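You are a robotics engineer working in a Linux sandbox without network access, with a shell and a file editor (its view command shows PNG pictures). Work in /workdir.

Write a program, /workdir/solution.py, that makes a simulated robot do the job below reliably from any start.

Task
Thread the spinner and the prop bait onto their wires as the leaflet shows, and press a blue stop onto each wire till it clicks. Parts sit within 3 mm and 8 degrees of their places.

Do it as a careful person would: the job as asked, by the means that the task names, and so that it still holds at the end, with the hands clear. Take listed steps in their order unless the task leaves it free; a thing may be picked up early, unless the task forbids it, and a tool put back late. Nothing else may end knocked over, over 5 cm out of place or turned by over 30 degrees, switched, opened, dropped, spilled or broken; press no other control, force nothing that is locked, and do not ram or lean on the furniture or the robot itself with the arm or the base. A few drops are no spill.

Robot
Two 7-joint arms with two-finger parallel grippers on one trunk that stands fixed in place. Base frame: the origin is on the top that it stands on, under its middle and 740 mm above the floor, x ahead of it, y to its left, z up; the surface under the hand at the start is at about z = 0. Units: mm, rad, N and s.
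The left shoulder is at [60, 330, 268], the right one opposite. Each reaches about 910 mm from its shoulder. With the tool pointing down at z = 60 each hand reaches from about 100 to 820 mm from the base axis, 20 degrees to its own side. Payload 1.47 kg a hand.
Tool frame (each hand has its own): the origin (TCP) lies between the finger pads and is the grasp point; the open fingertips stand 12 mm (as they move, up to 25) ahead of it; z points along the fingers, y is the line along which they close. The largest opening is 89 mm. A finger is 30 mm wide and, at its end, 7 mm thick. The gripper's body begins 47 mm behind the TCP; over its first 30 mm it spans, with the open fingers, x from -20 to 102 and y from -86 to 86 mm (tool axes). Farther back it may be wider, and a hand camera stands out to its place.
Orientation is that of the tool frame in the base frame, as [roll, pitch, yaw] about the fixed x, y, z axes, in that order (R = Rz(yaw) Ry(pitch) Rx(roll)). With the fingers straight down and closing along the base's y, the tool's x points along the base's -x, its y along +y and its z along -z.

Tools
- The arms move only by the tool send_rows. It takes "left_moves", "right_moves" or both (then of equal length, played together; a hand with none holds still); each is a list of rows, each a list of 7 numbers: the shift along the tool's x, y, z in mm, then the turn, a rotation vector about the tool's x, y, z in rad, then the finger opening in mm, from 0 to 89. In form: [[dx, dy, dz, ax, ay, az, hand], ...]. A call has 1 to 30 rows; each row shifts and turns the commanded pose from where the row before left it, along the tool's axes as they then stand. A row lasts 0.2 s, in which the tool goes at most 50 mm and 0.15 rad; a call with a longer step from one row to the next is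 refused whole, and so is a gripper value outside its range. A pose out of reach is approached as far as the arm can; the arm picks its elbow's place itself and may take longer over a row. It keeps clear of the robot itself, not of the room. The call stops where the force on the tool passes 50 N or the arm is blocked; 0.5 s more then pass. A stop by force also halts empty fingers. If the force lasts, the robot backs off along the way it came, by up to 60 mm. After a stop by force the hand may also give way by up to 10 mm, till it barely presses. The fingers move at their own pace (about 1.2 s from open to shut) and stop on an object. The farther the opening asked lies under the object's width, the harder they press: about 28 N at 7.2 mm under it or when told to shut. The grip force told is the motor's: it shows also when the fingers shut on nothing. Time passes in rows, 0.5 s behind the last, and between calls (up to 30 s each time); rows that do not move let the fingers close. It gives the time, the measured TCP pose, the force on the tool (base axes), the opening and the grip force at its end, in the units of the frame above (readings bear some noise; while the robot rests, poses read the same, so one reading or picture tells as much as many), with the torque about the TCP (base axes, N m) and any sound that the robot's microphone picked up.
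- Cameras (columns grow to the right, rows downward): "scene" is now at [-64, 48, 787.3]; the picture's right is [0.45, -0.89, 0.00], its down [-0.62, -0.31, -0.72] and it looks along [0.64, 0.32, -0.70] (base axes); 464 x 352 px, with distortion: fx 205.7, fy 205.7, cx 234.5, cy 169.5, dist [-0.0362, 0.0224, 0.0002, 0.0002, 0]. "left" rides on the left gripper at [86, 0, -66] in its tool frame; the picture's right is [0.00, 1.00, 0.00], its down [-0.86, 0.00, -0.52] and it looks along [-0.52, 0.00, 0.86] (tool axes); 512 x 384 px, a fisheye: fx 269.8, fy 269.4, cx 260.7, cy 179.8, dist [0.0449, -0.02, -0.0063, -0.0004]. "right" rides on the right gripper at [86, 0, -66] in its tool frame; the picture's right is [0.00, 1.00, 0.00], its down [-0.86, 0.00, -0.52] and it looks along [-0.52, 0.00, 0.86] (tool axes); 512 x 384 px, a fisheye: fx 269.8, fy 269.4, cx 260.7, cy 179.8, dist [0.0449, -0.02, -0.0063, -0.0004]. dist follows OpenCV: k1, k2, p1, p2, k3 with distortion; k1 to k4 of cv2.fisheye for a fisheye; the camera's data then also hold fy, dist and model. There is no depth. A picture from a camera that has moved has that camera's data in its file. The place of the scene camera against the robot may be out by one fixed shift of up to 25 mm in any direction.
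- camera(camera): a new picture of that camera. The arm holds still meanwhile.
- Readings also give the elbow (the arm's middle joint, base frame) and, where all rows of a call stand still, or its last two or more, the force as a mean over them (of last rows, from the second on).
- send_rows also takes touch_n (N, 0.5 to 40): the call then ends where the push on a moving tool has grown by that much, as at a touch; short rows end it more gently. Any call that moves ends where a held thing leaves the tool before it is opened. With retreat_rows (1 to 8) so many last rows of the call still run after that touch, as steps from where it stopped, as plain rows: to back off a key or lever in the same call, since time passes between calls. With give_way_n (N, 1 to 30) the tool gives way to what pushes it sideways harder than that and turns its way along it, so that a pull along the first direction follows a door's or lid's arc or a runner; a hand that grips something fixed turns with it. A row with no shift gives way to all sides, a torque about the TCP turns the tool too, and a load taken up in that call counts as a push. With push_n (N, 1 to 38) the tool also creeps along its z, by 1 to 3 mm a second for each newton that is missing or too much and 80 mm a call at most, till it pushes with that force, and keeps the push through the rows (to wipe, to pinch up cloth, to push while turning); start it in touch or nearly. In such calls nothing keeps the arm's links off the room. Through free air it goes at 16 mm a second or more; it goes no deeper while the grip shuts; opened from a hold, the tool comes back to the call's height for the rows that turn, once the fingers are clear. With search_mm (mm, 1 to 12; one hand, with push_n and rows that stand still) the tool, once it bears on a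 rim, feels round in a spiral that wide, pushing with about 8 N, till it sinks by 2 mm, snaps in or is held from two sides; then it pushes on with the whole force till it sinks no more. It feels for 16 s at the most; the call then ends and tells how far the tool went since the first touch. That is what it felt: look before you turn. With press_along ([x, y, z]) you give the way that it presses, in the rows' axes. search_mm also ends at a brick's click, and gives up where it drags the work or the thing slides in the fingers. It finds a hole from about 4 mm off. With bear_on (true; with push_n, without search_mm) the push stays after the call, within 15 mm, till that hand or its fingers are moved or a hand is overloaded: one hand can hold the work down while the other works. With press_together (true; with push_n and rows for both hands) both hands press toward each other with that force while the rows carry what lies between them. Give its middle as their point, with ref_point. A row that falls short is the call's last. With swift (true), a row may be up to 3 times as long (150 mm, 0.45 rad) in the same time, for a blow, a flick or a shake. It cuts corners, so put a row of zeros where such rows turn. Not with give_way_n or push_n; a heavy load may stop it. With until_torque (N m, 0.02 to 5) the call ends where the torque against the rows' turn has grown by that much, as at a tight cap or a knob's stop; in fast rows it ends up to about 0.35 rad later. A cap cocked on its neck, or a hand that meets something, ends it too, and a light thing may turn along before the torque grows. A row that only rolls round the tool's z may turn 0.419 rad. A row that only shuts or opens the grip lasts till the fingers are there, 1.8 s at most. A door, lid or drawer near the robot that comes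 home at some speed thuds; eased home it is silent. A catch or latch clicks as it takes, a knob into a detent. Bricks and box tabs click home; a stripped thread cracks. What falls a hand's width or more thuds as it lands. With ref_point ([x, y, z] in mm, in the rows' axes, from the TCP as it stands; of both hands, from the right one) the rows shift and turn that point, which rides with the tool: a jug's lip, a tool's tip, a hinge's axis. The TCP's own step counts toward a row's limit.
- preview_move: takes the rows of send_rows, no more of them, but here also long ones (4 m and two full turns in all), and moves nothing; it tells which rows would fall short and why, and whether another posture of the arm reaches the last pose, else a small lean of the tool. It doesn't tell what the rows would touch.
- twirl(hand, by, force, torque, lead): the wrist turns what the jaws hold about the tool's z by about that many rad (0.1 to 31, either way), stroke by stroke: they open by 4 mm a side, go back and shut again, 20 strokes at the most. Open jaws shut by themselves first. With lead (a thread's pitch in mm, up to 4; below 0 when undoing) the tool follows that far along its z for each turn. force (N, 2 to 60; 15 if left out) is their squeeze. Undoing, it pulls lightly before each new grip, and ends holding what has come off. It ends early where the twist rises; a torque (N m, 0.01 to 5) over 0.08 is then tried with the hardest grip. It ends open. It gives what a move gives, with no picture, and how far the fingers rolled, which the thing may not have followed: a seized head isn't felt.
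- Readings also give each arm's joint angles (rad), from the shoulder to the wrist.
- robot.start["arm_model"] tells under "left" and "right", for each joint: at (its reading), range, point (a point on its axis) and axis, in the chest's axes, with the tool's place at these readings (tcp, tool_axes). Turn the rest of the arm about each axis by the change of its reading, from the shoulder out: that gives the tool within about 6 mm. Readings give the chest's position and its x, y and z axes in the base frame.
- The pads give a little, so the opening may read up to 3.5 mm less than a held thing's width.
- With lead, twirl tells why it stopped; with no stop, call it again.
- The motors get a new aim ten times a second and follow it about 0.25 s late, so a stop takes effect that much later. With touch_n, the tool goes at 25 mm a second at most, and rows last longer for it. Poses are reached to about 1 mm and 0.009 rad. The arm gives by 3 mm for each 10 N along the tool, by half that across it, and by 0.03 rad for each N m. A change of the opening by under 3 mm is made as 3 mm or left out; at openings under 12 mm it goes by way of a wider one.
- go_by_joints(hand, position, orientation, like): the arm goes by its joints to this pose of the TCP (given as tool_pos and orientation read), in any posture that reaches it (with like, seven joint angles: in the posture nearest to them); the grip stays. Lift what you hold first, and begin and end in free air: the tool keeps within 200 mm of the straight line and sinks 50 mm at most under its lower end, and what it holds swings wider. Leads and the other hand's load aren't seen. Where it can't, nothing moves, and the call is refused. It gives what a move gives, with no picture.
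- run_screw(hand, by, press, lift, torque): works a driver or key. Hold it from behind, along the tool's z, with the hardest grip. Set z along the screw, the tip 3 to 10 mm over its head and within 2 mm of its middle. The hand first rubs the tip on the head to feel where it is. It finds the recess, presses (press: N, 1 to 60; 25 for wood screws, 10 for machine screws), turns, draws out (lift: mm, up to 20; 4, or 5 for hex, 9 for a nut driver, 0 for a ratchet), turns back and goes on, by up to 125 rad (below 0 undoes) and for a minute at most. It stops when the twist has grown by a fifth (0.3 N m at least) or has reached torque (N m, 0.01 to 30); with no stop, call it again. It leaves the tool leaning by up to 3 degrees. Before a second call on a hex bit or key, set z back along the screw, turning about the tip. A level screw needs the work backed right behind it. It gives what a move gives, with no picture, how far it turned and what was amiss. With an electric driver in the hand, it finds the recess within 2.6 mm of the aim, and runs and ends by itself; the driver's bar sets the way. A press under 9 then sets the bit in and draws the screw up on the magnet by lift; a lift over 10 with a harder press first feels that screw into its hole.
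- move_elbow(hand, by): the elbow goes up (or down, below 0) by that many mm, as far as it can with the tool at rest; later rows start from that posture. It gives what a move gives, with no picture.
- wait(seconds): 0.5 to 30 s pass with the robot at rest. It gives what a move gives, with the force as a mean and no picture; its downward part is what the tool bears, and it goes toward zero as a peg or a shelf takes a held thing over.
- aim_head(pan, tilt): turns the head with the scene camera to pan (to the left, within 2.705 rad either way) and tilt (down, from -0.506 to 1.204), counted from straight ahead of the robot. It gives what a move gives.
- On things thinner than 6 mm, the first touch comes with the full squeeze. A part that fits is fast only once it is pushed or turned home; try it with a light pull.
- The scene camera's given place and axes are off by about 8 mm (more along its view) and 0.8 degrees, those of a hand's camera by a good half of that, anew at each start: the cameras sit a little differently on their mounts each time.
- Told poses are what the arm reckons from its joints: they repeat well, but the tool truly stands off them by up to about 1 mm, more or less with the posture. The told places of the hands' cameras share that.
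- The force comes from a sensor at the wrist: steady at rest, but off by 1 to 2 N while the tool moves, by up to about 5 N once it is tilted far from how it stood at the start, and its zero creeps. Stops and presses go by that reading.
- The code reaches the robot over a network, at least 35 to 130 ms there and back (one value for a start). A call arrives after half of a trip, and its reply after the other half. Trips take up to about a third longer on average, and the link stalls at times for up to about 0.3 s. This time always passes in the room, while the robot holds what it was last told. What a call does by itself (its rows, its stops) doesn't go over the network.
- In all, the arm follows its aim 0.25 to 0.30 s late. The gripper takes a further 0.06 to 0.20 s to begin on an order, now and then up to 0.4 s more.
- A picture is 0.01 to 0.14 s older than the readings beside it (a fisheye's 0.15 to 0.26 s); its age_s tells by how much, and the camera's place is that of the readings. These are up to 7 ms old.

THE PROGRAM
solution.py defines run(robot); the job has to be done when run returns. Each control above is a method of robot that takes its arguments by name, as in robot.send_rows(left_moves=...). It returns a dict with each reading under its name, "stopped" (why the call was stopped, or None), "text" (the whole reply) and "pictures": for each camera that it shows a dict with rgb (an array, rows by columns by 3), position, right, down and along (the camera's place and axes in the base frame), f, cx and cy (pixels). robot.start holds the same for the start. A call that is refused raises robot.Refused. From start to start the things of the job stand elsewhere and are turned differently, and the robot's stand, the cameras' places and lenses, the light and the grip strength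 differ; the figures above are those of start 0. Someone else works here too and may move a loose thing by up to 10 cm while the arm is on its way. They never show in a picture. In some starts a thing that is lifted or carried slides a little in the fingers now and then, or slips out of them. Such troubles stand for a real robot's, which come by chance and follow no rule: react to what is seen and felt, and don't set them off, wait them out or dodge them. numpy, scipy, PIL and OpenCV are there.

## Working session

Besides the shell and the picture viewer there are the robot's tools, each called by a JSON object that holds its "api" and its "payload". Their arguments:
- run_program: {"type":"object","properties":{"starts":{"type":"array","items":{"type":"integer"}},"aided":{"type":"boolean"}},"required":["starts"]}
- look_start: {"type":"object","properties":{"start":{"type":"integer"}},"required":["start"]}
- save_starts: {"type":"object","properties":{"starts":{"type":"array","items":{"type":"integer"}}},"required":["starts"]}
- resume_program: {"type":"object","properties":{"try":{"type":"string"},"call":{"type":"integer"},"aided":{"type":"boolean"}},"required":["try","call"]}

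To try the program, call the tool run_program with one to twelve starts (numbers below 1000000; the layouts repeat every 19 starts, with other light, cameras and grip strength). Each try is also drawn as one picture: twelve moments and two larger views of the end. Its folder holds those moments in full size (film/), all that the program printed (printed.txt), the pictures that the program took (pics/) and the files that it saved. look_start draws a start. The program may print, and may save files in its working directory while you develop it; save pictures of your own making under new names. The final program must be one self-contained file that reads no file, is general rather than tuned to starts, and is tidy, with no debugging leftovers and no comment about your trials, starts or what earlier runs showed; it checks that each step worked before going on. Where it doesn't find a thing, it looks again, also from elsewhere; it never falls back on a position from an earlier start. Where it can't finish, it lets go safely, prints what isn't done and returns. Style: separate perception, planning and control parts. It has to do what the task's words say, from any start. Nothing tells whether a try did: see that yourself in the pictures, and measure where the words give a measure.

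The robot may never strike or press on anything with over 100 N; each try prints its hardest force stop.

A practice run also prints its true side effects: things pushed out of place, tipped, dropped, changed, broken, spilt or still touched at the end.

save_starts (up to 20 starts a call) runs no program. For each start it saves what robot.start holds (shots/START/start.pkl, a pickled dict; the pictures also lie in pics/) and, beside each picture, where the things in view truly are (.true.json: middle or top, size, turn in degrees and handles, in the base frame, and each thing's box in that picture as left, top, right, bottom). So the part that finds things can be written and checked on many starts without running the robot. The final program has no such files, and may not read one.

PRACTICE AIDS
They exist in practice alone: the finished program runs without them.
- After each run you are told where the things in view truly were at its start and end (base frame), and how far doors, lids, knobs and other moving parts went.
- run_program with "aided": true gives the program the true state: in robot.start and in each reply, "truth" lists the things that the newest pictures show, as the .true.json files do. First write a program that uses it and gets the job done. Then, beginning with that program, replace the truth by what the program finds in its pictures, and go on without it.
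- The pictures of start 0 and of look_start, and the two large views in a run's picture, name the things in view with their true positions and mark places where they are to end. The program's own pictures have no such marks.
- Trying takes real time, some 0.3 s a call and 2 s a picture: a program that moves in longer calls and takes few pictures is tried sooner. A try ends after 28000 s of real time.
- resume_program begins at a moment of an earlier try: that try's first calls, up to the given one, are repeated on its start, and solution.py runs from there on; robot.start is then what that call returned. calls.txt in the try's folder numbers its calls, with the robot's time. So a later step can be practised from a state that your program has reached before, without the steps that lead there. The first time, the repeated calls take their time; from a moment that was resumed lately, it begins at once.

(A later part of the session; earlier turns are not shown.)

View /workdir/tmp/a.png

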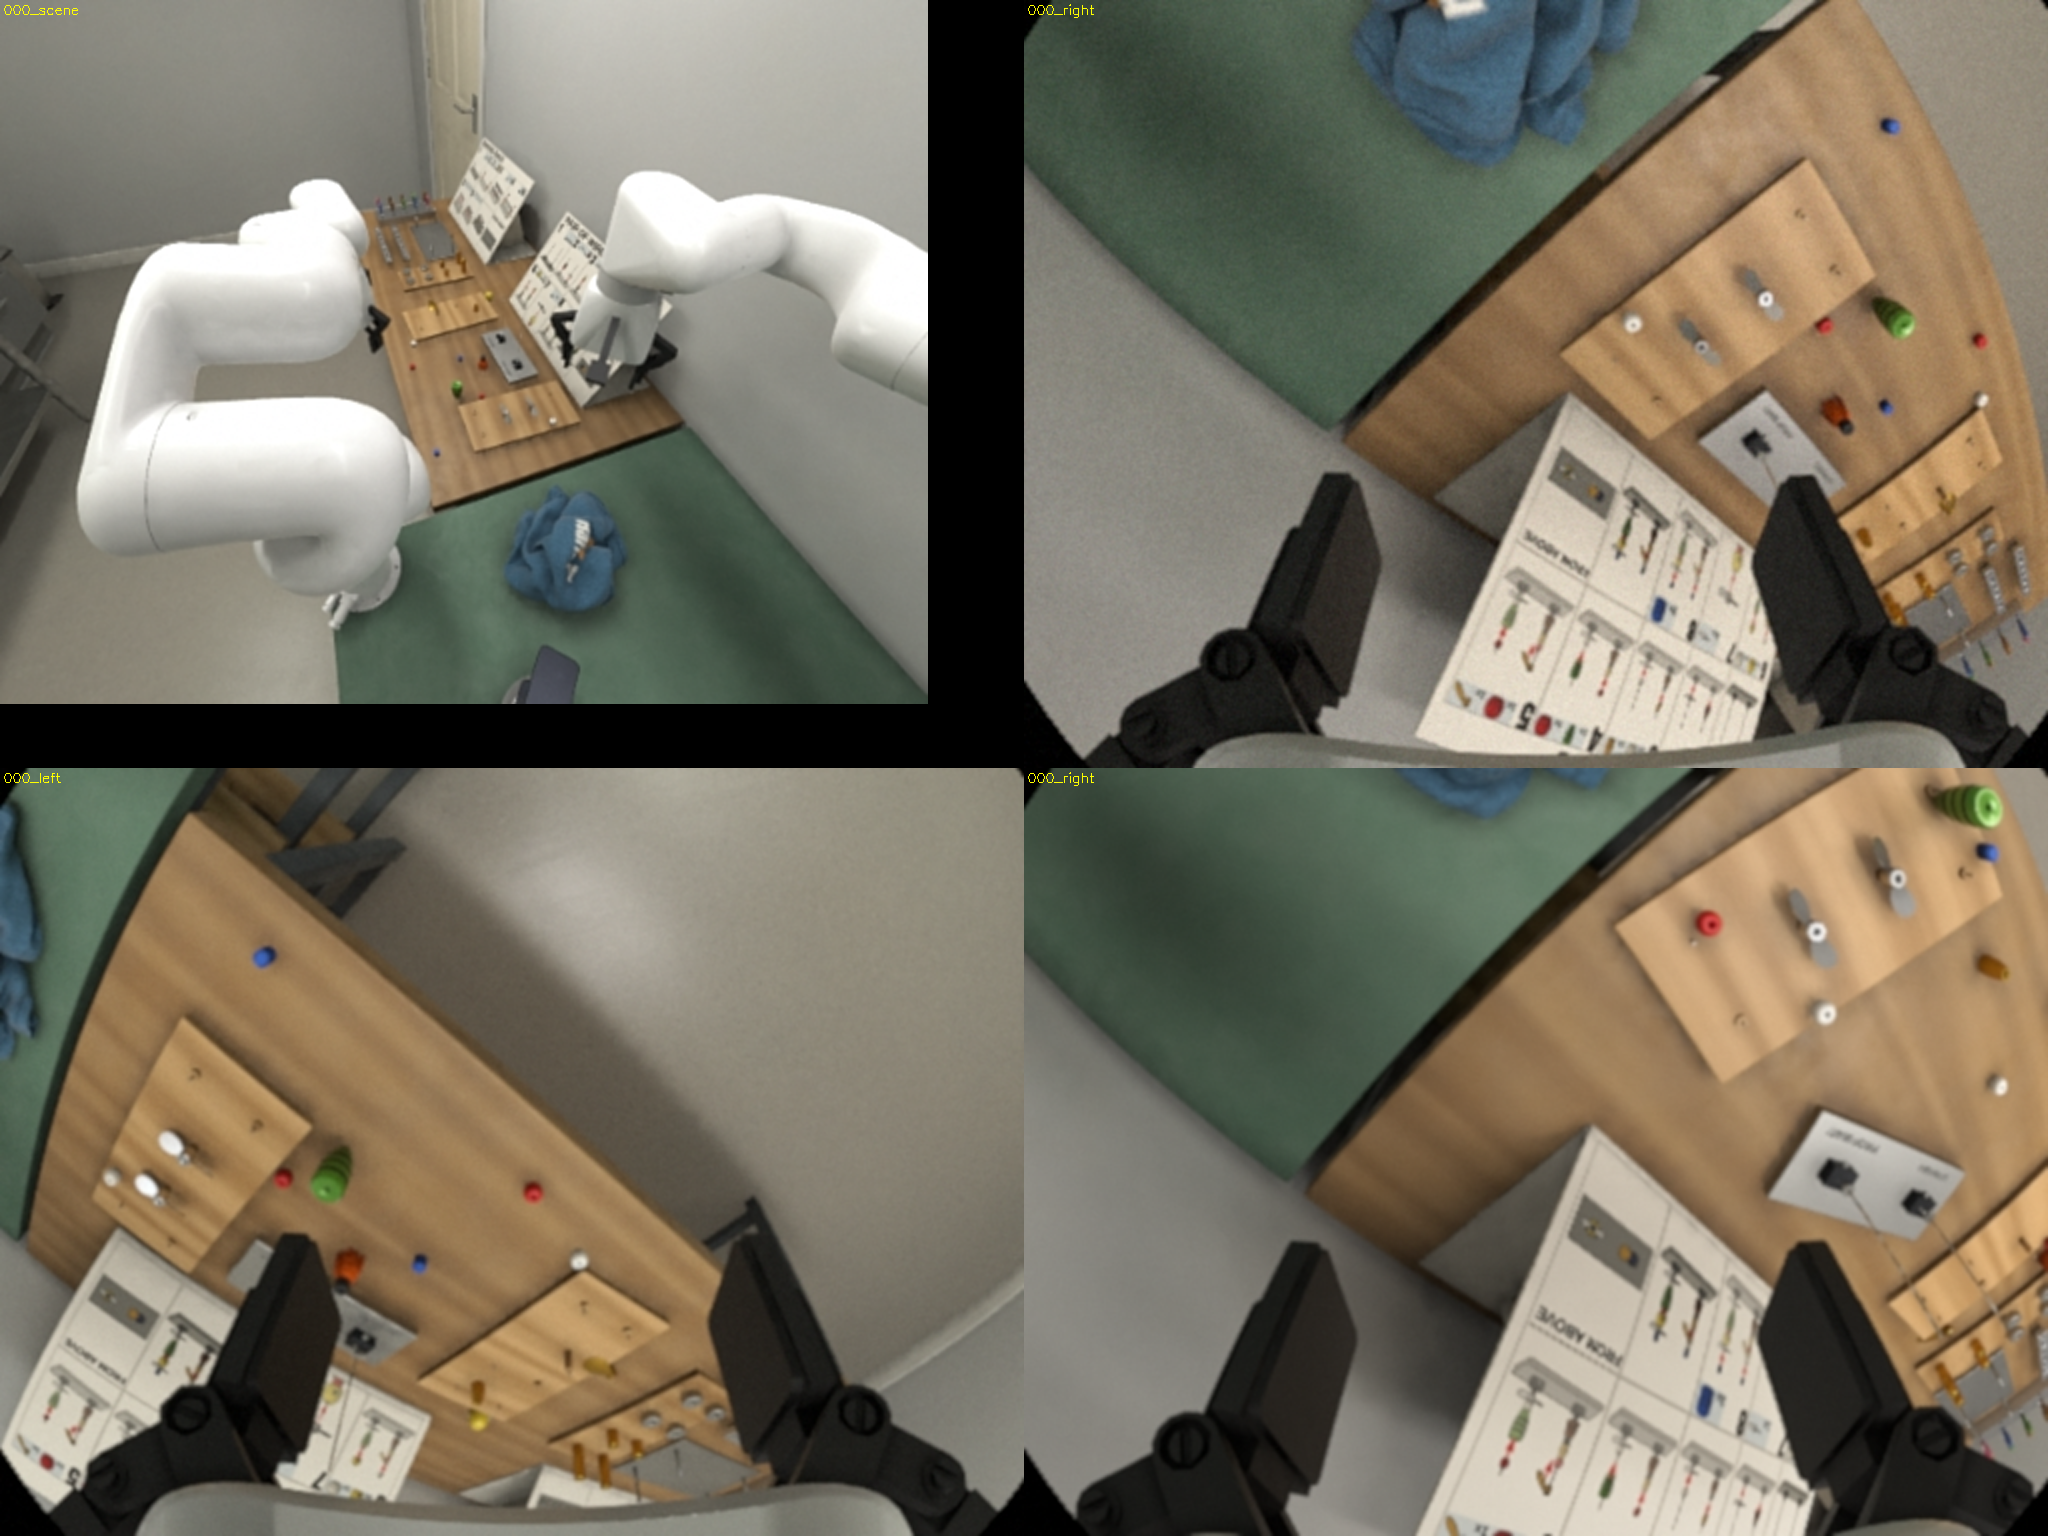

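```bash
cd /workdir; cat > explib.py <<'E'
import numpy as np, pickle, os, time
from scipy.spatial.transform import Rotation as Rot
def unit(v):
    v=np.asarray(v,float); return v/np.linalg.norm(v)
def rpy(o): return Rot.from_euler('xyz',o).as_matrix()
def tool_R(az,tilt,flip=False):
    """fingers lean by tilt toward azimuth az (deg); camera behind/below unless flip"""
    a,t=np.radians(az),np.radians(tilt)
    h=np.array([np.cos(a),np.sin(a),0]); z=h*np.sin(t)+np.array([0,0,-np.cos(t)])
    y=np.array([-np.sin(a),np.cos(a),0])
    if flip: y=-y
    return np.column_stack([np.cross(y,z),y,z])
class R:
    def __init__(s,robot):
        s.r=robot; s.last=robot.start; s.n=0
        s.open={'left':89,'right':89}
    def pose(s,h): return np.array(s.last[h+'_tool_pos']),rpy(s.last[h+'_orientation'])
    def rows(s,h,p,Rm,op,step=40,astep=0.13):
        p0,R0=s.pose(h)
        rv=Rot.from_matrix(R0.T@Rm).as_rotvec()
        n=int(max(1,np.ceil(np.linalg.norm(p-p0)/step),np.ceil(np.linalg.norm(rv)/astep)))
        out=[];Rc=R0
        for i in range(n):
            out.append(list(Rc.T@((p-p0)/n))+list(rv/n)+[op])
            Rc=Rc@Rot.from_rotvec(rv/n).as_matrix()
        return [[float(x) for x in r] for r in out]
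    def go(s,h,p,Rm=None,op=None,step=40,**kw):
        p=np.array(p,float)
        if Rm is None: Rm=s.pose(h)[1]
        if op is not None: s.open[h]=op
        rows=s.rows(h,p,Rm,s.open[h],step)
        for i in range(0,len(rows),30):
            s.last=s.r.send_rows(**{h+'_moves':rows[i:i+30]},**kw)
            if s.last['stopped']: print('STOP',s.last['stopped']); break
        pp,RR=s.pose(h)
        print('go',h,np.round(p,1),'err',np.round(pp-p,1),round(float(np.linalg.norm(Rot.from_matrix(RR.T@Rm).as_rotvec())),4),'F',s.last[h+'_force'],'q',s.last[h+'_joint angles'],'t',s.last['time'],'pics',list(s.last.get('pictures',{})))
        return s.last
    def cam(s,c,tag=''):
        r=s.r.camera(camera=c)
        s.n+=1
        pickle.dump(r,open(f'cam_{s.n:03d}_{c}{tag}.pkl','wb'))
        return r
    def look(s,h,target,dist,Rm):
        along=Rm@np.array([-0.517,0,0.856])
        c=np.array(target)-along*dist
        return c-Rm@np.array([86,0,-66.])
E
cat > solution.py <<'E'
import sys,os
print(os.getcwd(),__file__)
sys.path.insert(0,'/workdir')
from explib import *
def run(robot):
    r=R(robot)
    print([m for m in dir(robot) if not m.startswith('_')])
    r.go('right',[330,-200,350])
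    print(r.last['text'])
    c=r.cam('scene'); print(c.keys(), c['text'])
    Rm=tool_R(-45,25)
    for tg,d in [([770,175,135],330),([700,105,190],230),([840,245,190],230),([680,125,90],260),([820,265,90],260)]:
        p=r.look('left',tg,d,Rm); p[2]=max(p[2],230)
        r.go('left',p,Rm); r.cam('left')
E
```

```text
(no output)
```

{"api": "run_program", "payload": {"starts": [2], "aided": true}}

```text
start 2: the program ran to its end; ended at 15 s after 12 calls; force stops 0; side effects: none; picture: runs/003_start2/film.png
truly, at the start (base frame, mm): wire holder middle [611.0, 316.0, 88.0], turned -109.0 degrees; lure skirt middle [741.0, 652.0, 21.0], turned 29.0 degrees; bullet weight middle [426.0, 367.0, 14.0], turned 96.0 degrees; red bead middle [422.0, 141.0, 19.0], turned 120.0 degrees; spinner blade middle [850.0, 518.0, 6.0], turned -54.0 degrees; white bead middle [470.0, 223.0, 19.0], turned 30.0 degrees; lure propeller middle [381.0, 252.0, 26.0], turned -142.0 degrees; white bead middle [521.0, 417.0, 7.0], turned -89.0 degrees; striped lure body middle [325.0, 293.0, 36.0], turned -105.0 degrees; red bead middle [704.0, 617.0, 19.0], turned 32.0 degrees; lure head middle [439.0, 474.0, 13.0], turned 61.0 degrees; lure propeller middle [419.0, 202.0, 26.0], turned -142.0 degrees; wire stop middle [348.0, 334.0, 19.0], turned -21.0 degrees; lure parts board middle [401.0, 226.0, 14.0], turned -142.0 degrees; blue t-shirt middle [241.0, 24.0, 30.0], its own corners (two of the hem, then the upper outer ends) [[345.0, 79.0, 3.0], [204.0, 67.0, 2.0], [205.0, 47.0, 14.0], [321.0, -2.0, 1.0]], the middle of its top edge [176.0, -1.0, 5.0], 19% lying open; leaflet middle [777.0, 163.0, 133.0], turned -135.0 degrees
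truly, at the end (base frame, mm): wire holder middle [611.0, 316.0, 88.0], turned -109.0 degrees; lure skirt middle [741.0, 652.0, 21.0], turned 29.0 degrees; bullet weight middle [426.0, 367.0, 14.0], turned 96.0 degrees; red bead middle [422.0, 141.0, 19.0], turned 120.0 degrees; spinner blade middle [850.0, 518.0, 6.0], turned -54.0 degrees; white bead middle [470.0, 223.0, 19.0], turned 30.0 degrees; lure propeller middle [381.0, 252.0, 26.0], turned -142.0 degrees; white bead middle [521.0, 417.0, 7.0], turned -89.0 degrees; striped lure body middle [325.0, 293.0, 36.0], turned -105.0 degrees; red bead middle [704.0, 617.0, 19.0], turned 32.0 degrees; lure head middle [439.0, 474.0, 13.0], turned 61.0 degrees; lure propeller middle [419.0, 202.0, 26.0], turned -142.0 degrees; wire stop middle [738.0, 293.0, 7.0], turned 97.0 degrees; wire stop middle [348.0, 334.0, 19.0], turned -21.0 degrees; leaflet middle [777.0, 163.0, 133.0], turned -135.0 degrees; lure parts board middle [714.0, 529.0, 21.0], turned -131.0 degrees
/workdir/runs/003_start2 solution.py
['Refused', 'start']
go right [ 330. -200.  350.] err [-0.8 -0.1 -0.9] 0.001 F [-0.1, 0.3, 0.2] q [0.541, -0.609, -0.065, 2.238, -0.035, 1.511, -2.655] t 2.4 pics []
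time: 2.4
left_tool_pos: [346.0, 517.6, 349.8]
left_orientation: [3.14, 0.0, -3.141]
left_force: [0.3, 0.1, 0.2]
left_moment: [-0.01, 0.04, 0.0]
left_opening: 88.7
left_grip_force: 0.0
left_joint angles: [-0.806, -0.468, 0.173, 2.129, 0.077, 1.473, 2.482]
left_elbow: [7.1, 262.1, 553.1]
right_tool_pos: [329.2, -200.1, 349.1]
right_orientation: [3.14, 0.001, -3.14]
right_force: [-0.1, 0.3, 0.2]
right_moment: [-0.03, -0.02, 0.0]
right_opening: 88.7
right_grip_force: 0.0
right_joint angles: [0.541, -0.609, -0.065, 2.238, -0.035, 1.511, -2.655]
right_elbow: [-44.9, -397.1, 538.0]
right joints allow a turn about the tool's z of: [6.283, -1.92]
chest position: [0.0, -0.1, 268.0]
chest axes: [[1.0, -0.0001, 0.0], [0.0001, 1.0, 0.0], [0.0, 0.0, 1.0]]
head pan, tilt: [0.569, 0.913]
dict_keys(['stopped', 'text', 'taken', 'truth', 'pictures']) taken
go left [651.1 293.9 295.4] err [-0.1  0.3  0.4] 0.0033 F [-0.1, -0.1, 0.1] q [-0.45, 0.171, 0.445, 1.775, 0.295, 0.922, 2.189] t 5.9 pics []
go left [639.8 165.2 294.7] err [-0.2 -0.2  0.1] 0.0017 F [-0.1, 0.0, -0.4] q [-0.26, 0.171, 0.506, 1.801, 0.197, 0.827, 2.471] t 7.6 pics []
go left [779.8 305.2 294.7] err [-0.5 -0.9 -0.2] 0.0023 F [0.2, 0.0, -0.4] q [-0.293, 0.712, 0.422, 1.014, 0.038, 1.147, 2.34] t 10.1 pics []
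go left [602.2 202.8 230. ] err [ 1.3  0.7 -0.6] 0.0019 F [0.0, 0.0, -0.1] q [-0.361, 0.084, 0.534, 2.08, 0.344, 0.658, 2.283] t 12.8 pics []
go left [742.2 342.8 230. ] err [ 0.  -0.4  1. ] 0.0048 F [0.5, -0.1, -0.2] q [-0.433, 0.574, 0.436, 1.417, 0.127, 0.916, 2.199] t 14.5 pics []
```

```bash
cd /workdir; ls runs/003_start2 runs/003_start2/*/; cat runs/003_start2/calls.txt; python3 - <<'E'
import cv2,glob
for k,f in enumerate(sorted(glob.glob('runs/003_start2/pics/*left.png'))):
    im=cv2.imread(f); im=cv2.rotate(im,cv2.ROTATE_180); cv2.imwrite(f'tmp/l{k}.png',cv2.resize(im,None,fx=3,fy=3,interpolation=cv2.INTER_CUBIC)); print(k,f)
E
```

```text
runs/003_start2:
calls.txt
cam_001_scene.pkl
cam_002_left.pkl
cam_003_left.pkl
cam_004_left.pkl
cam_005_left.pkl
cam_006_left.pkl
film
film.png
pics
printed.txt
solution.py

runs/003_start2/film/:
00_0s.png
01_0s.png
02_2s.png
03_2s.png
04_2s.png
05_8s.png
06_8s.png
07_13s.png
08_13s.png
09_13s.png
10_15s.png
11_15s.png

runs/003_start2/pics/:
000_left.json
000_left.png
000_right.json
000_right.png
000_scene.json
000_scene.png
002_scene.json
002_scene.png
004_left.json
004_left.png
007_left.json
007_left.png
009_left.json
009_left.png
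012_left.json
012_left.png
014_left.json
014_left.png
1 2.4 s send_rows
2 2.5 s camera
3 5.9 s send_rows
4 6.0 s camera
5 7.6 s send_rows
6 7.7 s camera
7 10.1 s send_rows
8 10.2 s camera
9 12.8 s send_rows
10 12.9 s camera
11 14.5 s send_rows
12 14.6 s camera
0 runs/003_start2/pics/000_left.png
1 runs/003_start2/pics/004_left.png
2 runs/003_start2/pics/007_left.png
3 runs/003_start2/pics/009_left.png
4 runs/003_start2/pics/012_left.png
5 runs/003_start2/pics/014_left.png
```

View /workdir/runs/003_start2/film.png

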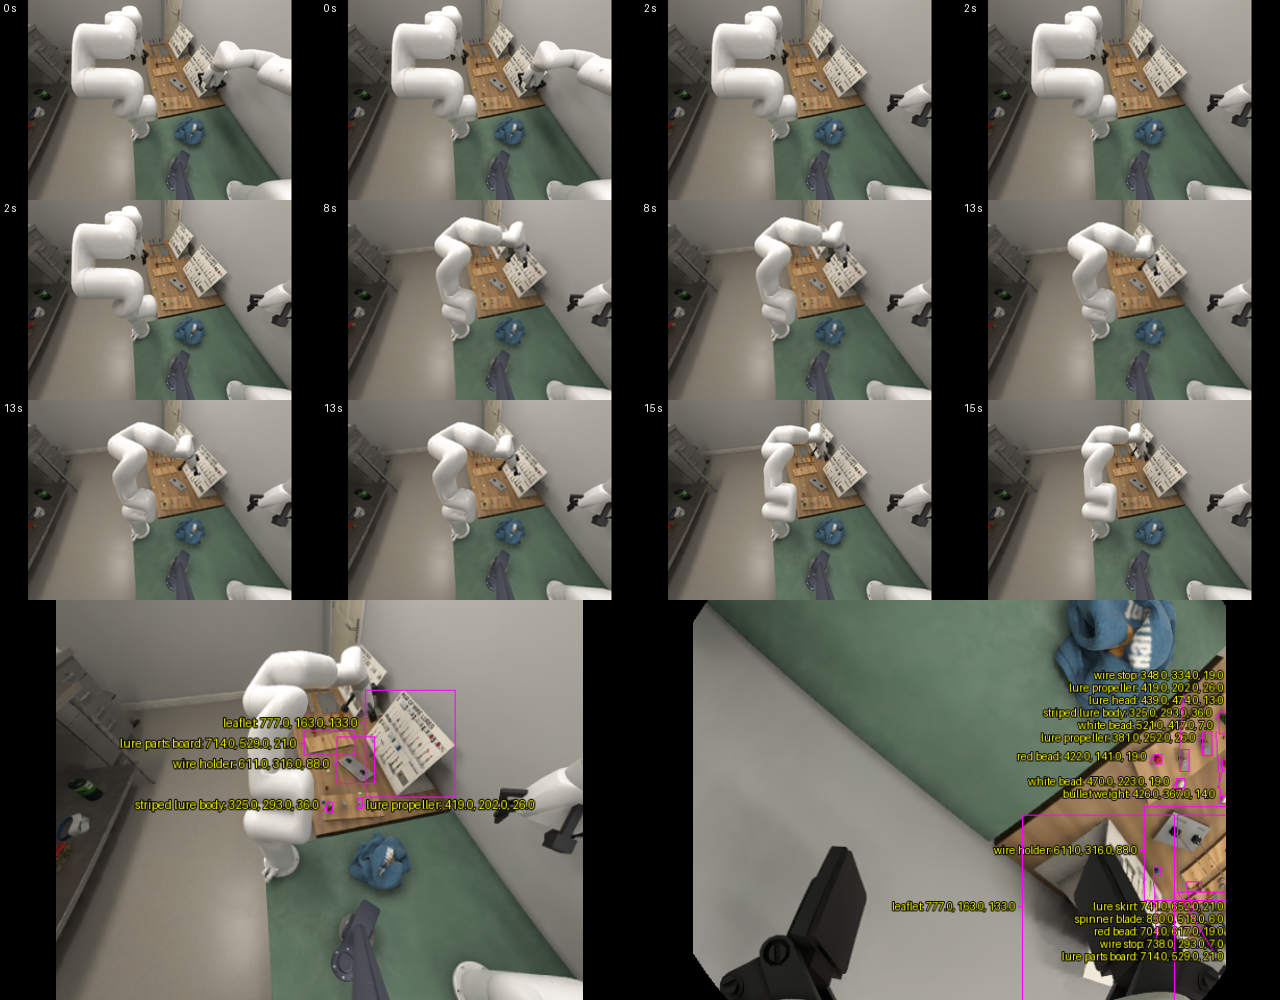

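View /workdir/tmp/l1.png

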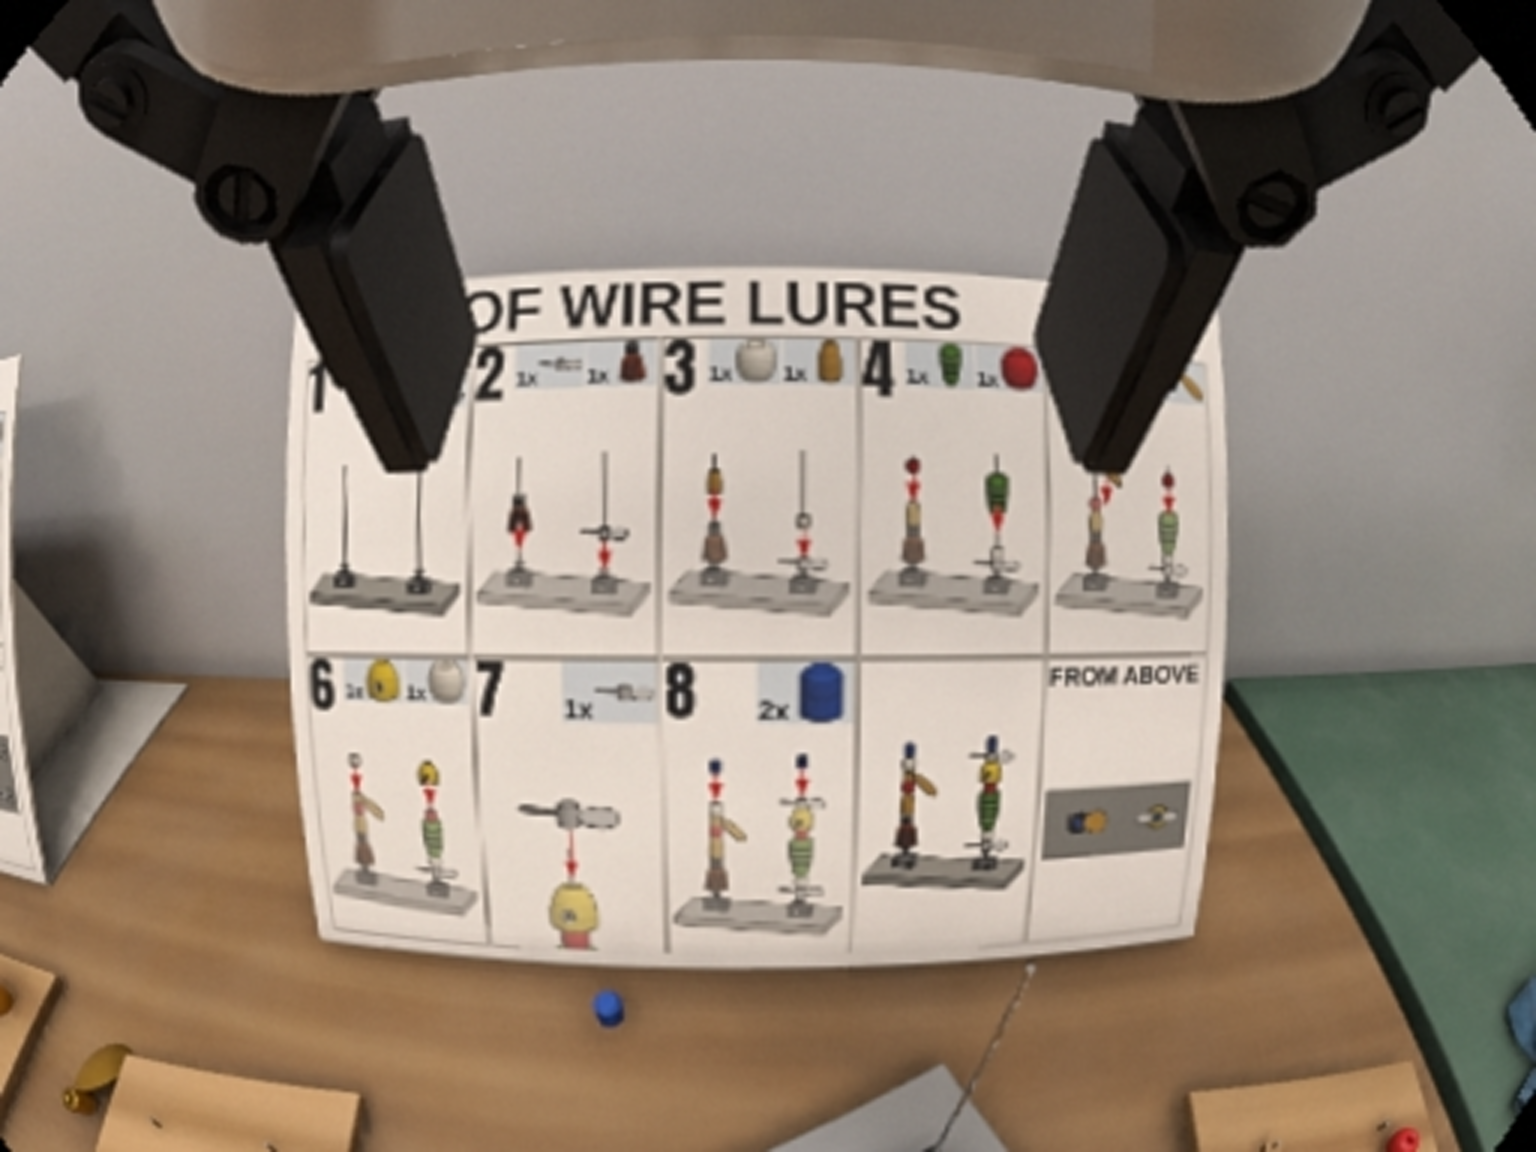

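View /workdir/tmp/l2.png

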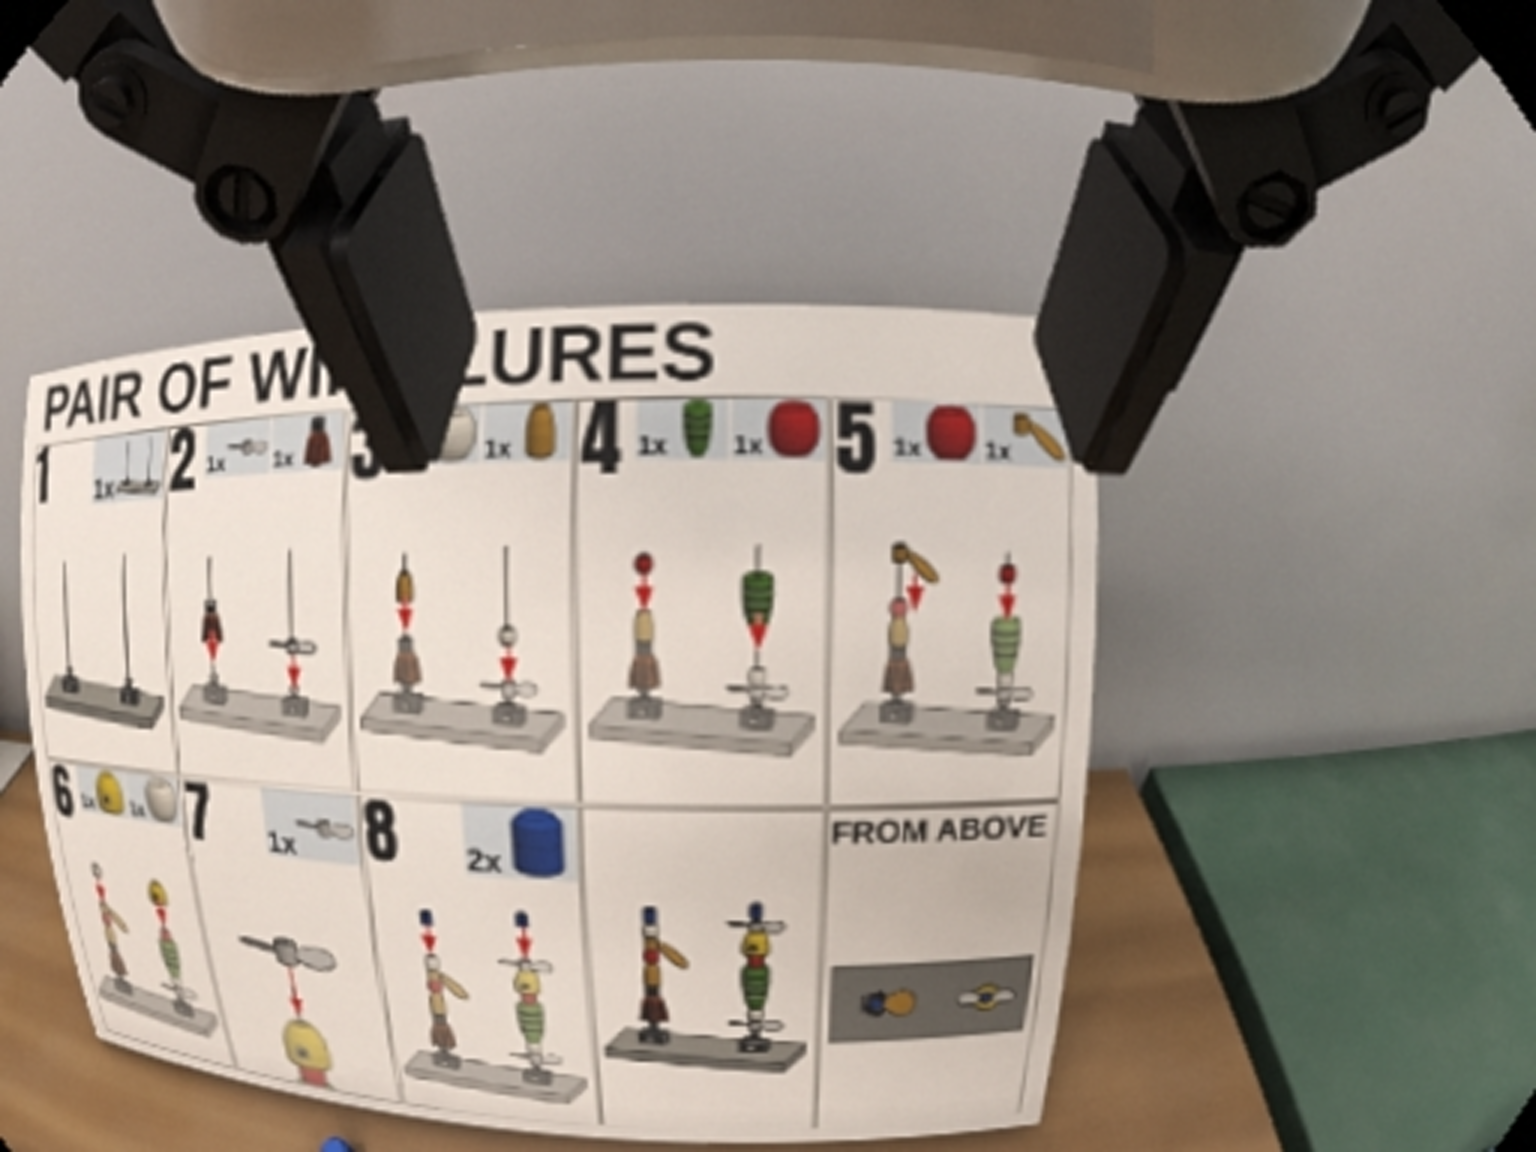

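View /workdir/tmp/l3.png

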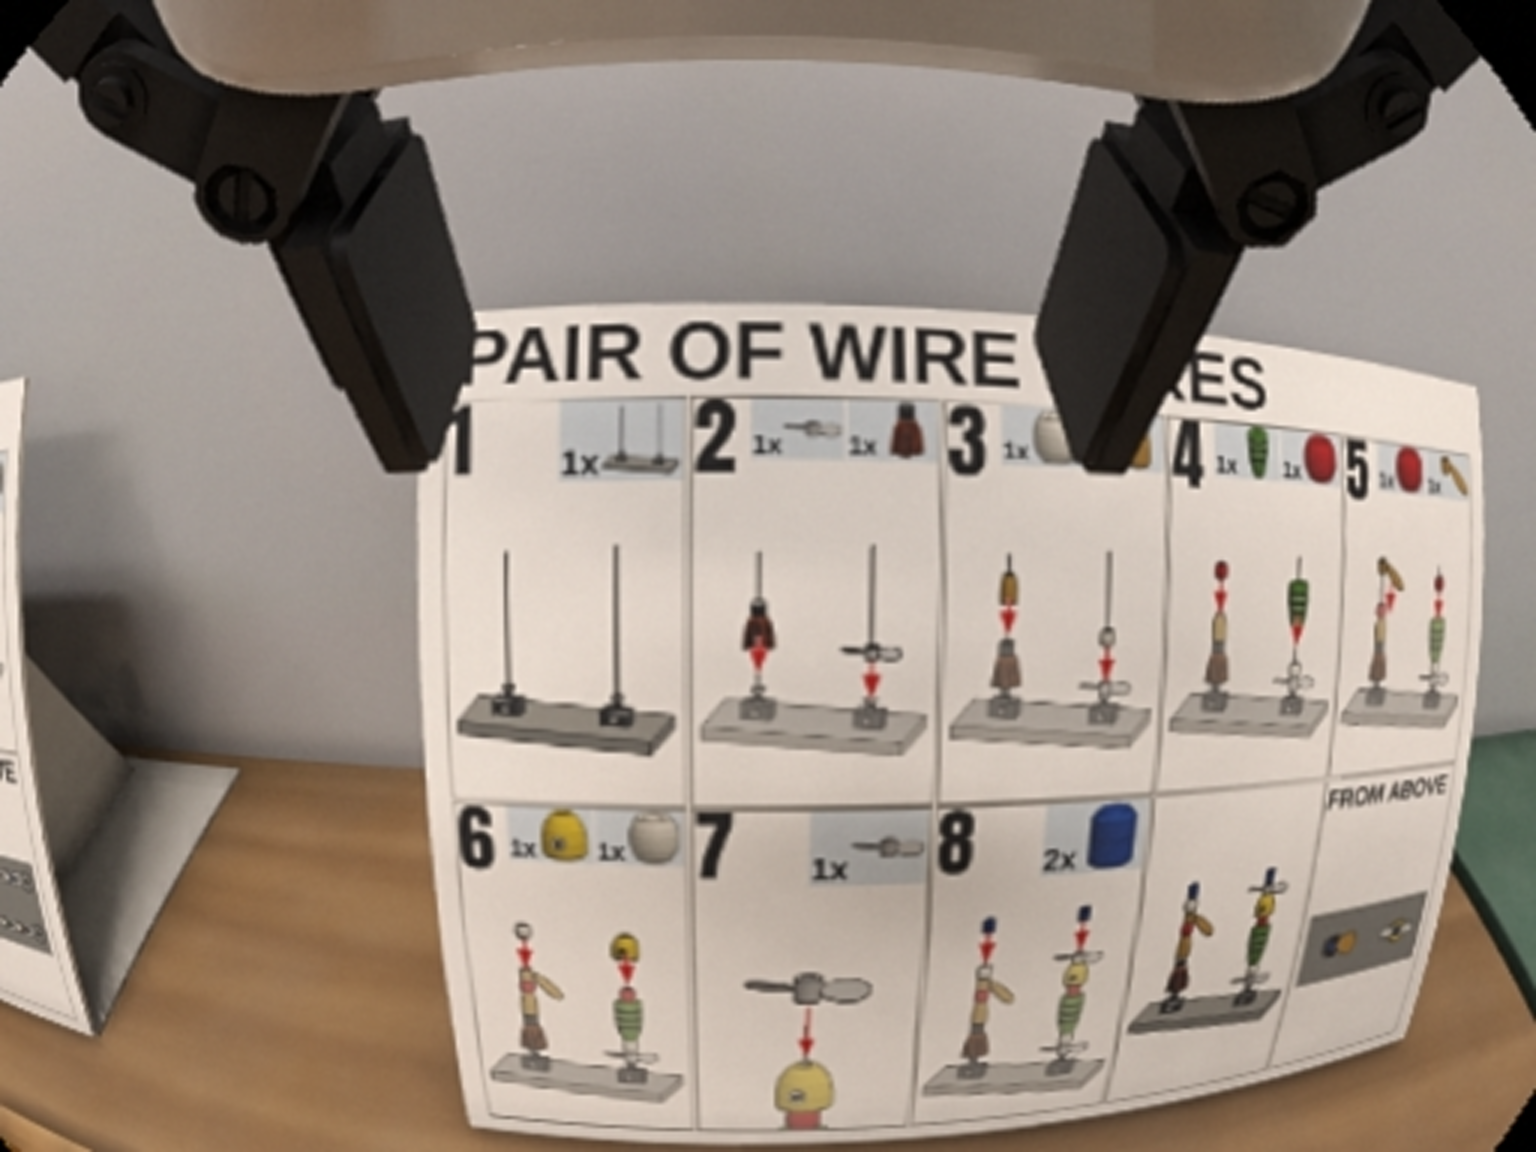

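```bash
cd /workdir; cat > solution.py <<'E'
import sys,os
sys.path.insert(0,'/workdir')
from explib import *
def run(robot):
    r=R(robot)
    r.go('right',[330,-200,350])
    Rm=tool_R(0,0)
    P=[(426,367,27),(439,474,25),(521,417,14),(325,293,60),(348,334,45),(381,252,32),(422,141,30)]
    for p in P:
        p=np.array(p,float)
        r.go('left',p+[0,0,90],Rm); r.go('left',p+[0,0,22],Rm); r.cam('left'); r.go('left',p+[0,0,90],Rm)
    r.go('left',[450,330,260],Rm)
    Rm=tool_R(-19,35)
    for tg,d in [([611,316,100],230),([611,316,30],200)]:
        p=r.look('left',tg,d,Rm); r.go('left',p,Rm); r.cam('left')
    r.go('left',[450,330,260],Rm)
    r.go('left',[611,316,200],tool_R(-19,0)); r.cam('left')
    r.go('left',[611,316,220],tool_R(-19,0))
    r.go('left',[760,600,220],tool_R(20,0))
    r.go('left',[741,652,90],tool_R(20,20)); r.cam('left')
    r.go('left',[800,518,120],tool_R(15,25))
    r.go('left',[850,518,60],tool_R(15,25)); r.cam('left')
E
cat > mont2.py <<'E'
import sys,cv2,numpy as np
# usage: mont2.py out scale cols x0 y0 x1 y1 rot files...
out,sc,cols=sys.argv[1],float(sys.argv[2]),int(sys.argv[3])
x0,y0,x1,y1,rot=map(int,sys.argv[4:9]); fs=sys.argv[9:]
ims=[cv2.imread(f)[y0:y1,x0:x1] for f in fs]
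if rot: ims=[cv2.rotate(i,cv2.ROTATE_180) for i in ims]
ims=[cv2.resize(i,None,fx=sc,fy=sc,interpolation=cv2.INTER_CUBIC) for i in ims]
h=max(i.shape[0] for i in ims);w=max(i.shape[1] for i in ims)
rows=(len(ims)+cols-1)//cols
M=np.zeros((rows*h,cols*w,3),np.uint8)
for k,i in enumerate(ims):
    M[k//cols*h:k//cols*h+i.shape[0],k%cols*w:k%cols*w+i.shape[1]]=i
    cv2.putText(M,fs[k].split('/')[-1][:-4],(k%cols*w+3,k//cols*h+14),0,0.45,(0,255,255),1)
cv2.imwrite(out,M)
E
```

```text
(no output)
```

{"api": "run_program", "payload": {"starts": [2], "aided": true}}

```text
start 2: the program ran to its end; ended at 48 s after 44 calls; force stops 0; side effects: none; picture: runs/004_start2/film.png
truly, at the start (base frame, mm): wire holder middle [611.0, 316.0, 88.0], turned -109.0 degrees; lure skirt middle [741.0, 652.0, 21.0], turned 29.0 degrees; bullet weight middle [426.0, 367.0, 14.0], turned 96.0 degrees; red bead middle [422.0, 141.0, 19.0], turned 120.0 degrees; spinner blade middle [850.0, 518.0, 6.0], turned -54.0 degrees; white bead middle [470.0, 223.0, 19.0], turned 30.0 degrees; lure propeller middle [381.0, 252.0, 26.0], turned -142.0 degrees; white bead middle [521.0, 417.0, 7.0], turned -89.0 degrees; striped lure body middle [325.0, 293.0, 36.0], turned -105.0 degrees; red bead middle [704.0, 617.0, 19.0], turned 32.0 degrees; lure head middle [439.0, 474.0, 13.0], turned 61.0 degrees; lure propeller middle [419.0, 202.0, 26.0], turned -142.0 degrees; wire stop middle [348.0, 334.0, 19.0], turned -21.0 degrees; lure parts board middle [401.0, 226.0, 14.0], turned -142.0 degrees; blue t-shirt middle [241.0, 24.0, 30.0], its own corners (two of the hem, then the upper outer ends) [[345.0, 79.0, 3.0], [204.0, 67.0, 2.0], [205.0, 47.0, 14.0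], [321.0, -2.0, 1.0]], the middle of its top edge [176.0, -1.0, 5.0], 19% lying open; leaflet middle [777.0, 163.0, 133.0], turned -135.0 degrees
truly, at the end (base frame, mm): wire holder middle [611.0, 316.0, 88.0], turned -109.0 degrees; lure skirt middle [741.0, 652.0, 21.0], turned 29.0 degrees; bullet weight middle [426.0, 367.0, 14.0], turned 96.0 degrees; red bead middle [422.0, 141.0, 19.0], turned 120.0 degrees; spinner blade middle [850.0, 518.0, 6.0], turned -54.0 degrees; white bead middle [470.0, 223.0, 19.0], turned 30.0 degrees; lure propeller middle [381.0, 252.0, 26.0], turned -142.0 degrees; white bead middle [521.0, 417.0, 7.0], turned -89.0 degrees; striped lure body middle [325.0, 293.0, 36.0], turned -105.0 degrees; red bead middle [704.0, 617.0, 19.0], turned 32.0 degrees; lure head middle [439.0, 474.0, 13.0], turned 61.0 degrees; lure propeller middle [419.0, 202.0, 26.0], turned -142.0 degrees; wire stop middle [738.0, 293.0, 7.0], turned 97.0 degrees; wire stop middle [348.0, 334.0, 19.0], turned -21.0 degrees; long spacer middle [917.0, 562.0, 37.0], turned -135.0 degrees; short spacer middle [878.0, 602.0, 24.0], turned -135.0 degrees
112 F [0.4, -1.7, 7.4] q [-0.571, -0.356, 0.627, 2.855, 0.384, 0.613, 2.845] t 22.2 pics []
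go left [348. 334. 135.] err [-2.4  0.3 -3.7] 0.0083 F [-0.1, -0.1, -0.5] q [-0.538, -0.585, 0.553, 2.8, 0.374, 0.888, 2.843] t 23.4 pics []
go left [381. 252. 122.] err [ 0.1 -0.5 -0.5] 0.0083 F [0.1, -0.6, 0.1] q [-0.569, -0.429, 0.829, 2.663, 0.421, 0.829, 3.058] t 24.6 pics []
go left [381. 252.  54.] err [ 0.5 -0.5  0.8] 0.0071 F [0.0, -0.7, -0.1] q [-0.901, -0.246, 1.211, 2.723, 0.459, 0.555, 3.046] t 25.6 pics []
go left [381. 252. 122.] err [-0.7  1.1 -0.8] 0.0038 F [-0.6, 0.1, -0.7] q [-0.705, -0.513, 0.96, 2.665, 0.557, 0.869, 2.95] t 26.8 pics []
go left [422. 141. 120.] err [ 0.2 -0.7 -0.5] 0.0061 F [0.2, 0.5, -0.1] q [-1.094, -0.717, 1.489, 2.356, 0.848, 1.056, 2.997] t 28.0 pics []
go left [422. 141.  52.] err [-0.1  0.1 -0.2] 0.0043 F [0.0, 0.1, 0.1] q [-1.25, -0.792, 1.726, 2.382, 1.047, 0.948, 2.887] t 29.1 pics []
go left [422. 141. 120.] err [-1.   0.7  0.2] 0.0112 F [-0.2, 0.0, -0.6] q [-1.084, -0.766, 1.466, 2.368, 0.902, 1.08, 2.953] t 30.2 pics []
go left [450. 330. 260.] err [ 1.4 -0.2  1. ] 0.0046 F [-0.2, -0.4, -0.1] q [-1.255, -0.628, 1.019, 2.201, 0.539, 1.347, 2.674] t 32.0 pics []
go left [514.5 349.2 188.3] err [-0.  -0.2 -0.8] 0.0085 F [-0.3, -0.4, 0.1] q [-0.948, -0.365, 0.874, 2.569, 1.227, 0.51, 1.751] t 33.8 pics []
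go left [540.5 340.3 106.2] err [ 0.2 -0.2  0.2] 0.0033 F [-0.3, -0.1, 0.0] q [-0.925, 0.147, 1.0, 2.468, 1.442, 0.049, 1.419] t 35.2 pics []
go left [450. 330. 260.] err [-0.6 -1.   0.1] 0.0057 F [0.0, 0.2, -0.5] q [-0.848, -0.848, 0.654, 2.679, 1.096, 0.913, 1.967] t 37.1 pics []
go left [611. 316. 200.] err [ 0.6  0.  -0.4] 0.0084 F [0.1, 0.2, -0.7] q [-2.185, -0.588, 1.979, 1.712, 0.564, 1.232, 2.461] t 38.9 pics []
go left [611. 316. 220.] err [-0.2 -0.2  0. ] 0.0081 F [0.0, -0.3, -0.1] q [-2.166, -0.562, 1.946, 1.695, 0.552, 1.262, 2.468] t 39.9 pics []
go left [760. 600. 220.] err [-43.2 -80.9   0.3] 0.1905 F [-0.2, 0.1, -0.2] q [-3.047, -1.138, 1.862, 0.695, 1.077, 1.724, 2.726] t 42.8 pics []
go left [741. 652.  90.] err [-1.2  0.5 -1.2] 0.0079 F [-0.7, -0.2, -0.6] q [-3.012, -1.297, 1.922, 1.107, 1.363, 1.11, 2.534] t 44.5 pics []
go left [800. 518. 120.] err [-0.5  1.5 -0.5] 0.0069 F [-0.4, 0.0, -0.2] q [-2.763, -1.269, 1.892, 1.168, 1.379, 1.016, 2.623] t 46.9 pics []
go left [850. 518.  60.] err [ 0.4 -1.   1.3] 0.0071 F [-0.3, -0.4, 0.6] q [-3.042, -1.484, 1.92, 0.646, 1.358, 1.016, 2.848] t 48.0 pics []
```

```bash
cd /workdir; head -14 runs/004_start2/printed.txt; F=$(ls runs/004_start2/pics/*left.png | tail -n +2); python3 mont2.py tmp/a.png 3 4 180 130 340 290 1 $(echo "$F" | head -7);  python3 mont2.py tmp/b.png 1.5 2 0 0 512 384 1 $(echo "$F" | tail -n +8)
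```

```text
go right [ 330. -200.  350.] err [-0.6 -0.3 -0.3] 0.0041 F [0.5, -0.2, -0.1] q [0.541, -0.611, -0.065, 2.238, -0.035, 1.51, -2.656] t 2.2 pics []
go left [426. 367. 117.] err [-0.4  0.7 -0.2] 0.0023 F [-0.2, -0.1, -0.2] q [-0.668, -0.192, 0.571, 2.567, 0.152, 0.742, 2.923] t 5.2 pics []
go left [426. 367.  49.] err [ 0.2  0.  -0.1] 0.0023 F [-0.1, 0.1, 0.0] q [-0.696, 0.031, 0.59, 2.616, -0.038, 0.499, 3.068] t 6.3 pics []
go left [426. 367. 117.] err [ 0.5 -0.6  0.5] 0.005 F [0.5, -0.1, 0.0] q [-0.665, -0.192, 0.571, 2.564, 0.154, 0.744, 2.929] t 7.5 pics []
go left [439. 474. 115.] err [ 0.  -1.2 -0.7] 0.0039 F [0.1, -0.1, -0.4] q [-0.791, -0.04, 0.429, 2.442, 0.028, 0.738, 2.763] t 9.5 pics []
go left [439. 474.  47.] err [-0.2  1.   0. ] 0.0049 F [-0.2, -0.1, -0.1] q [-0.773, 0.147, 0.396, 2.482, -0.106, 0.529, 2.848] t 11.3 pics []
go left [439. 474. 115.] err [-0.3 -0.6  0.3] 0.0068 F [0.2, -0.1, -0.4] q [-0.771, -0.042, 0.408, 2.442, 0.028, 0.74, 2.752] t 12.4 pics []
go left [521. 417. 104.] err [ 1.3  1.2 -0.7] 0.0023 F [0.0, -0.3, -0.4] q [-0.641, 0.201, 0.461, 2.208, -0.127, 0.759, 3.047] t 13.7 pics []
go left [521. 417.  36.] err [-0.8  0.6 -0.3] 0.0089 F [0.1, -0.2, -0.6] q [-0.405, 0.332, 0.216, 2.246, -0.143, 0.579, 3.065] t 14.9 pics []
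go left [521. 417. 104.] err [-1.1  0.1 -0.1] 0.0044 F [-0.2, -0.1, -0.5] q [-0.419, 0.175, 0.236, 2.22, -0.061, 0.752, 3.004] t 16.1 pics []
go left [325. 293. 150.] err [0.3 0.8 0.7] 0.0023 F [-0.3, 0.0, -0.6] q [-0.312, -0.696, 0.456, 2.819, 0.342, 0.993, 2.995] t 17.9 pics []
go left [325. 293.  82.] err [ 0.9 -0.6  1. ] 0.0078 F [0.0, -0.3, -0.1] q [-0.436, -0.52, 0.672, 2.906, 0.494, 0.724, 2.92] t 18.9 pics []
go left [325. 293. 150.] err [-0.8  0.1 -0.2] 0.0079 F [0.1, -0.3, -0.5] q [-0.421, -0.744, 0.569, 2.819, 0.438, 1.023, 2.929] t 20.1 pics []
go left [348. 334. 135.] err [ 0.5 -0.2 -0.5] 0.0051 F [-0.3, -0.2, -0.3] q [-0.536, -0.576, 0.541, 2.784, 0.372, 0.901, 2.831] t 21.2 pics []
```

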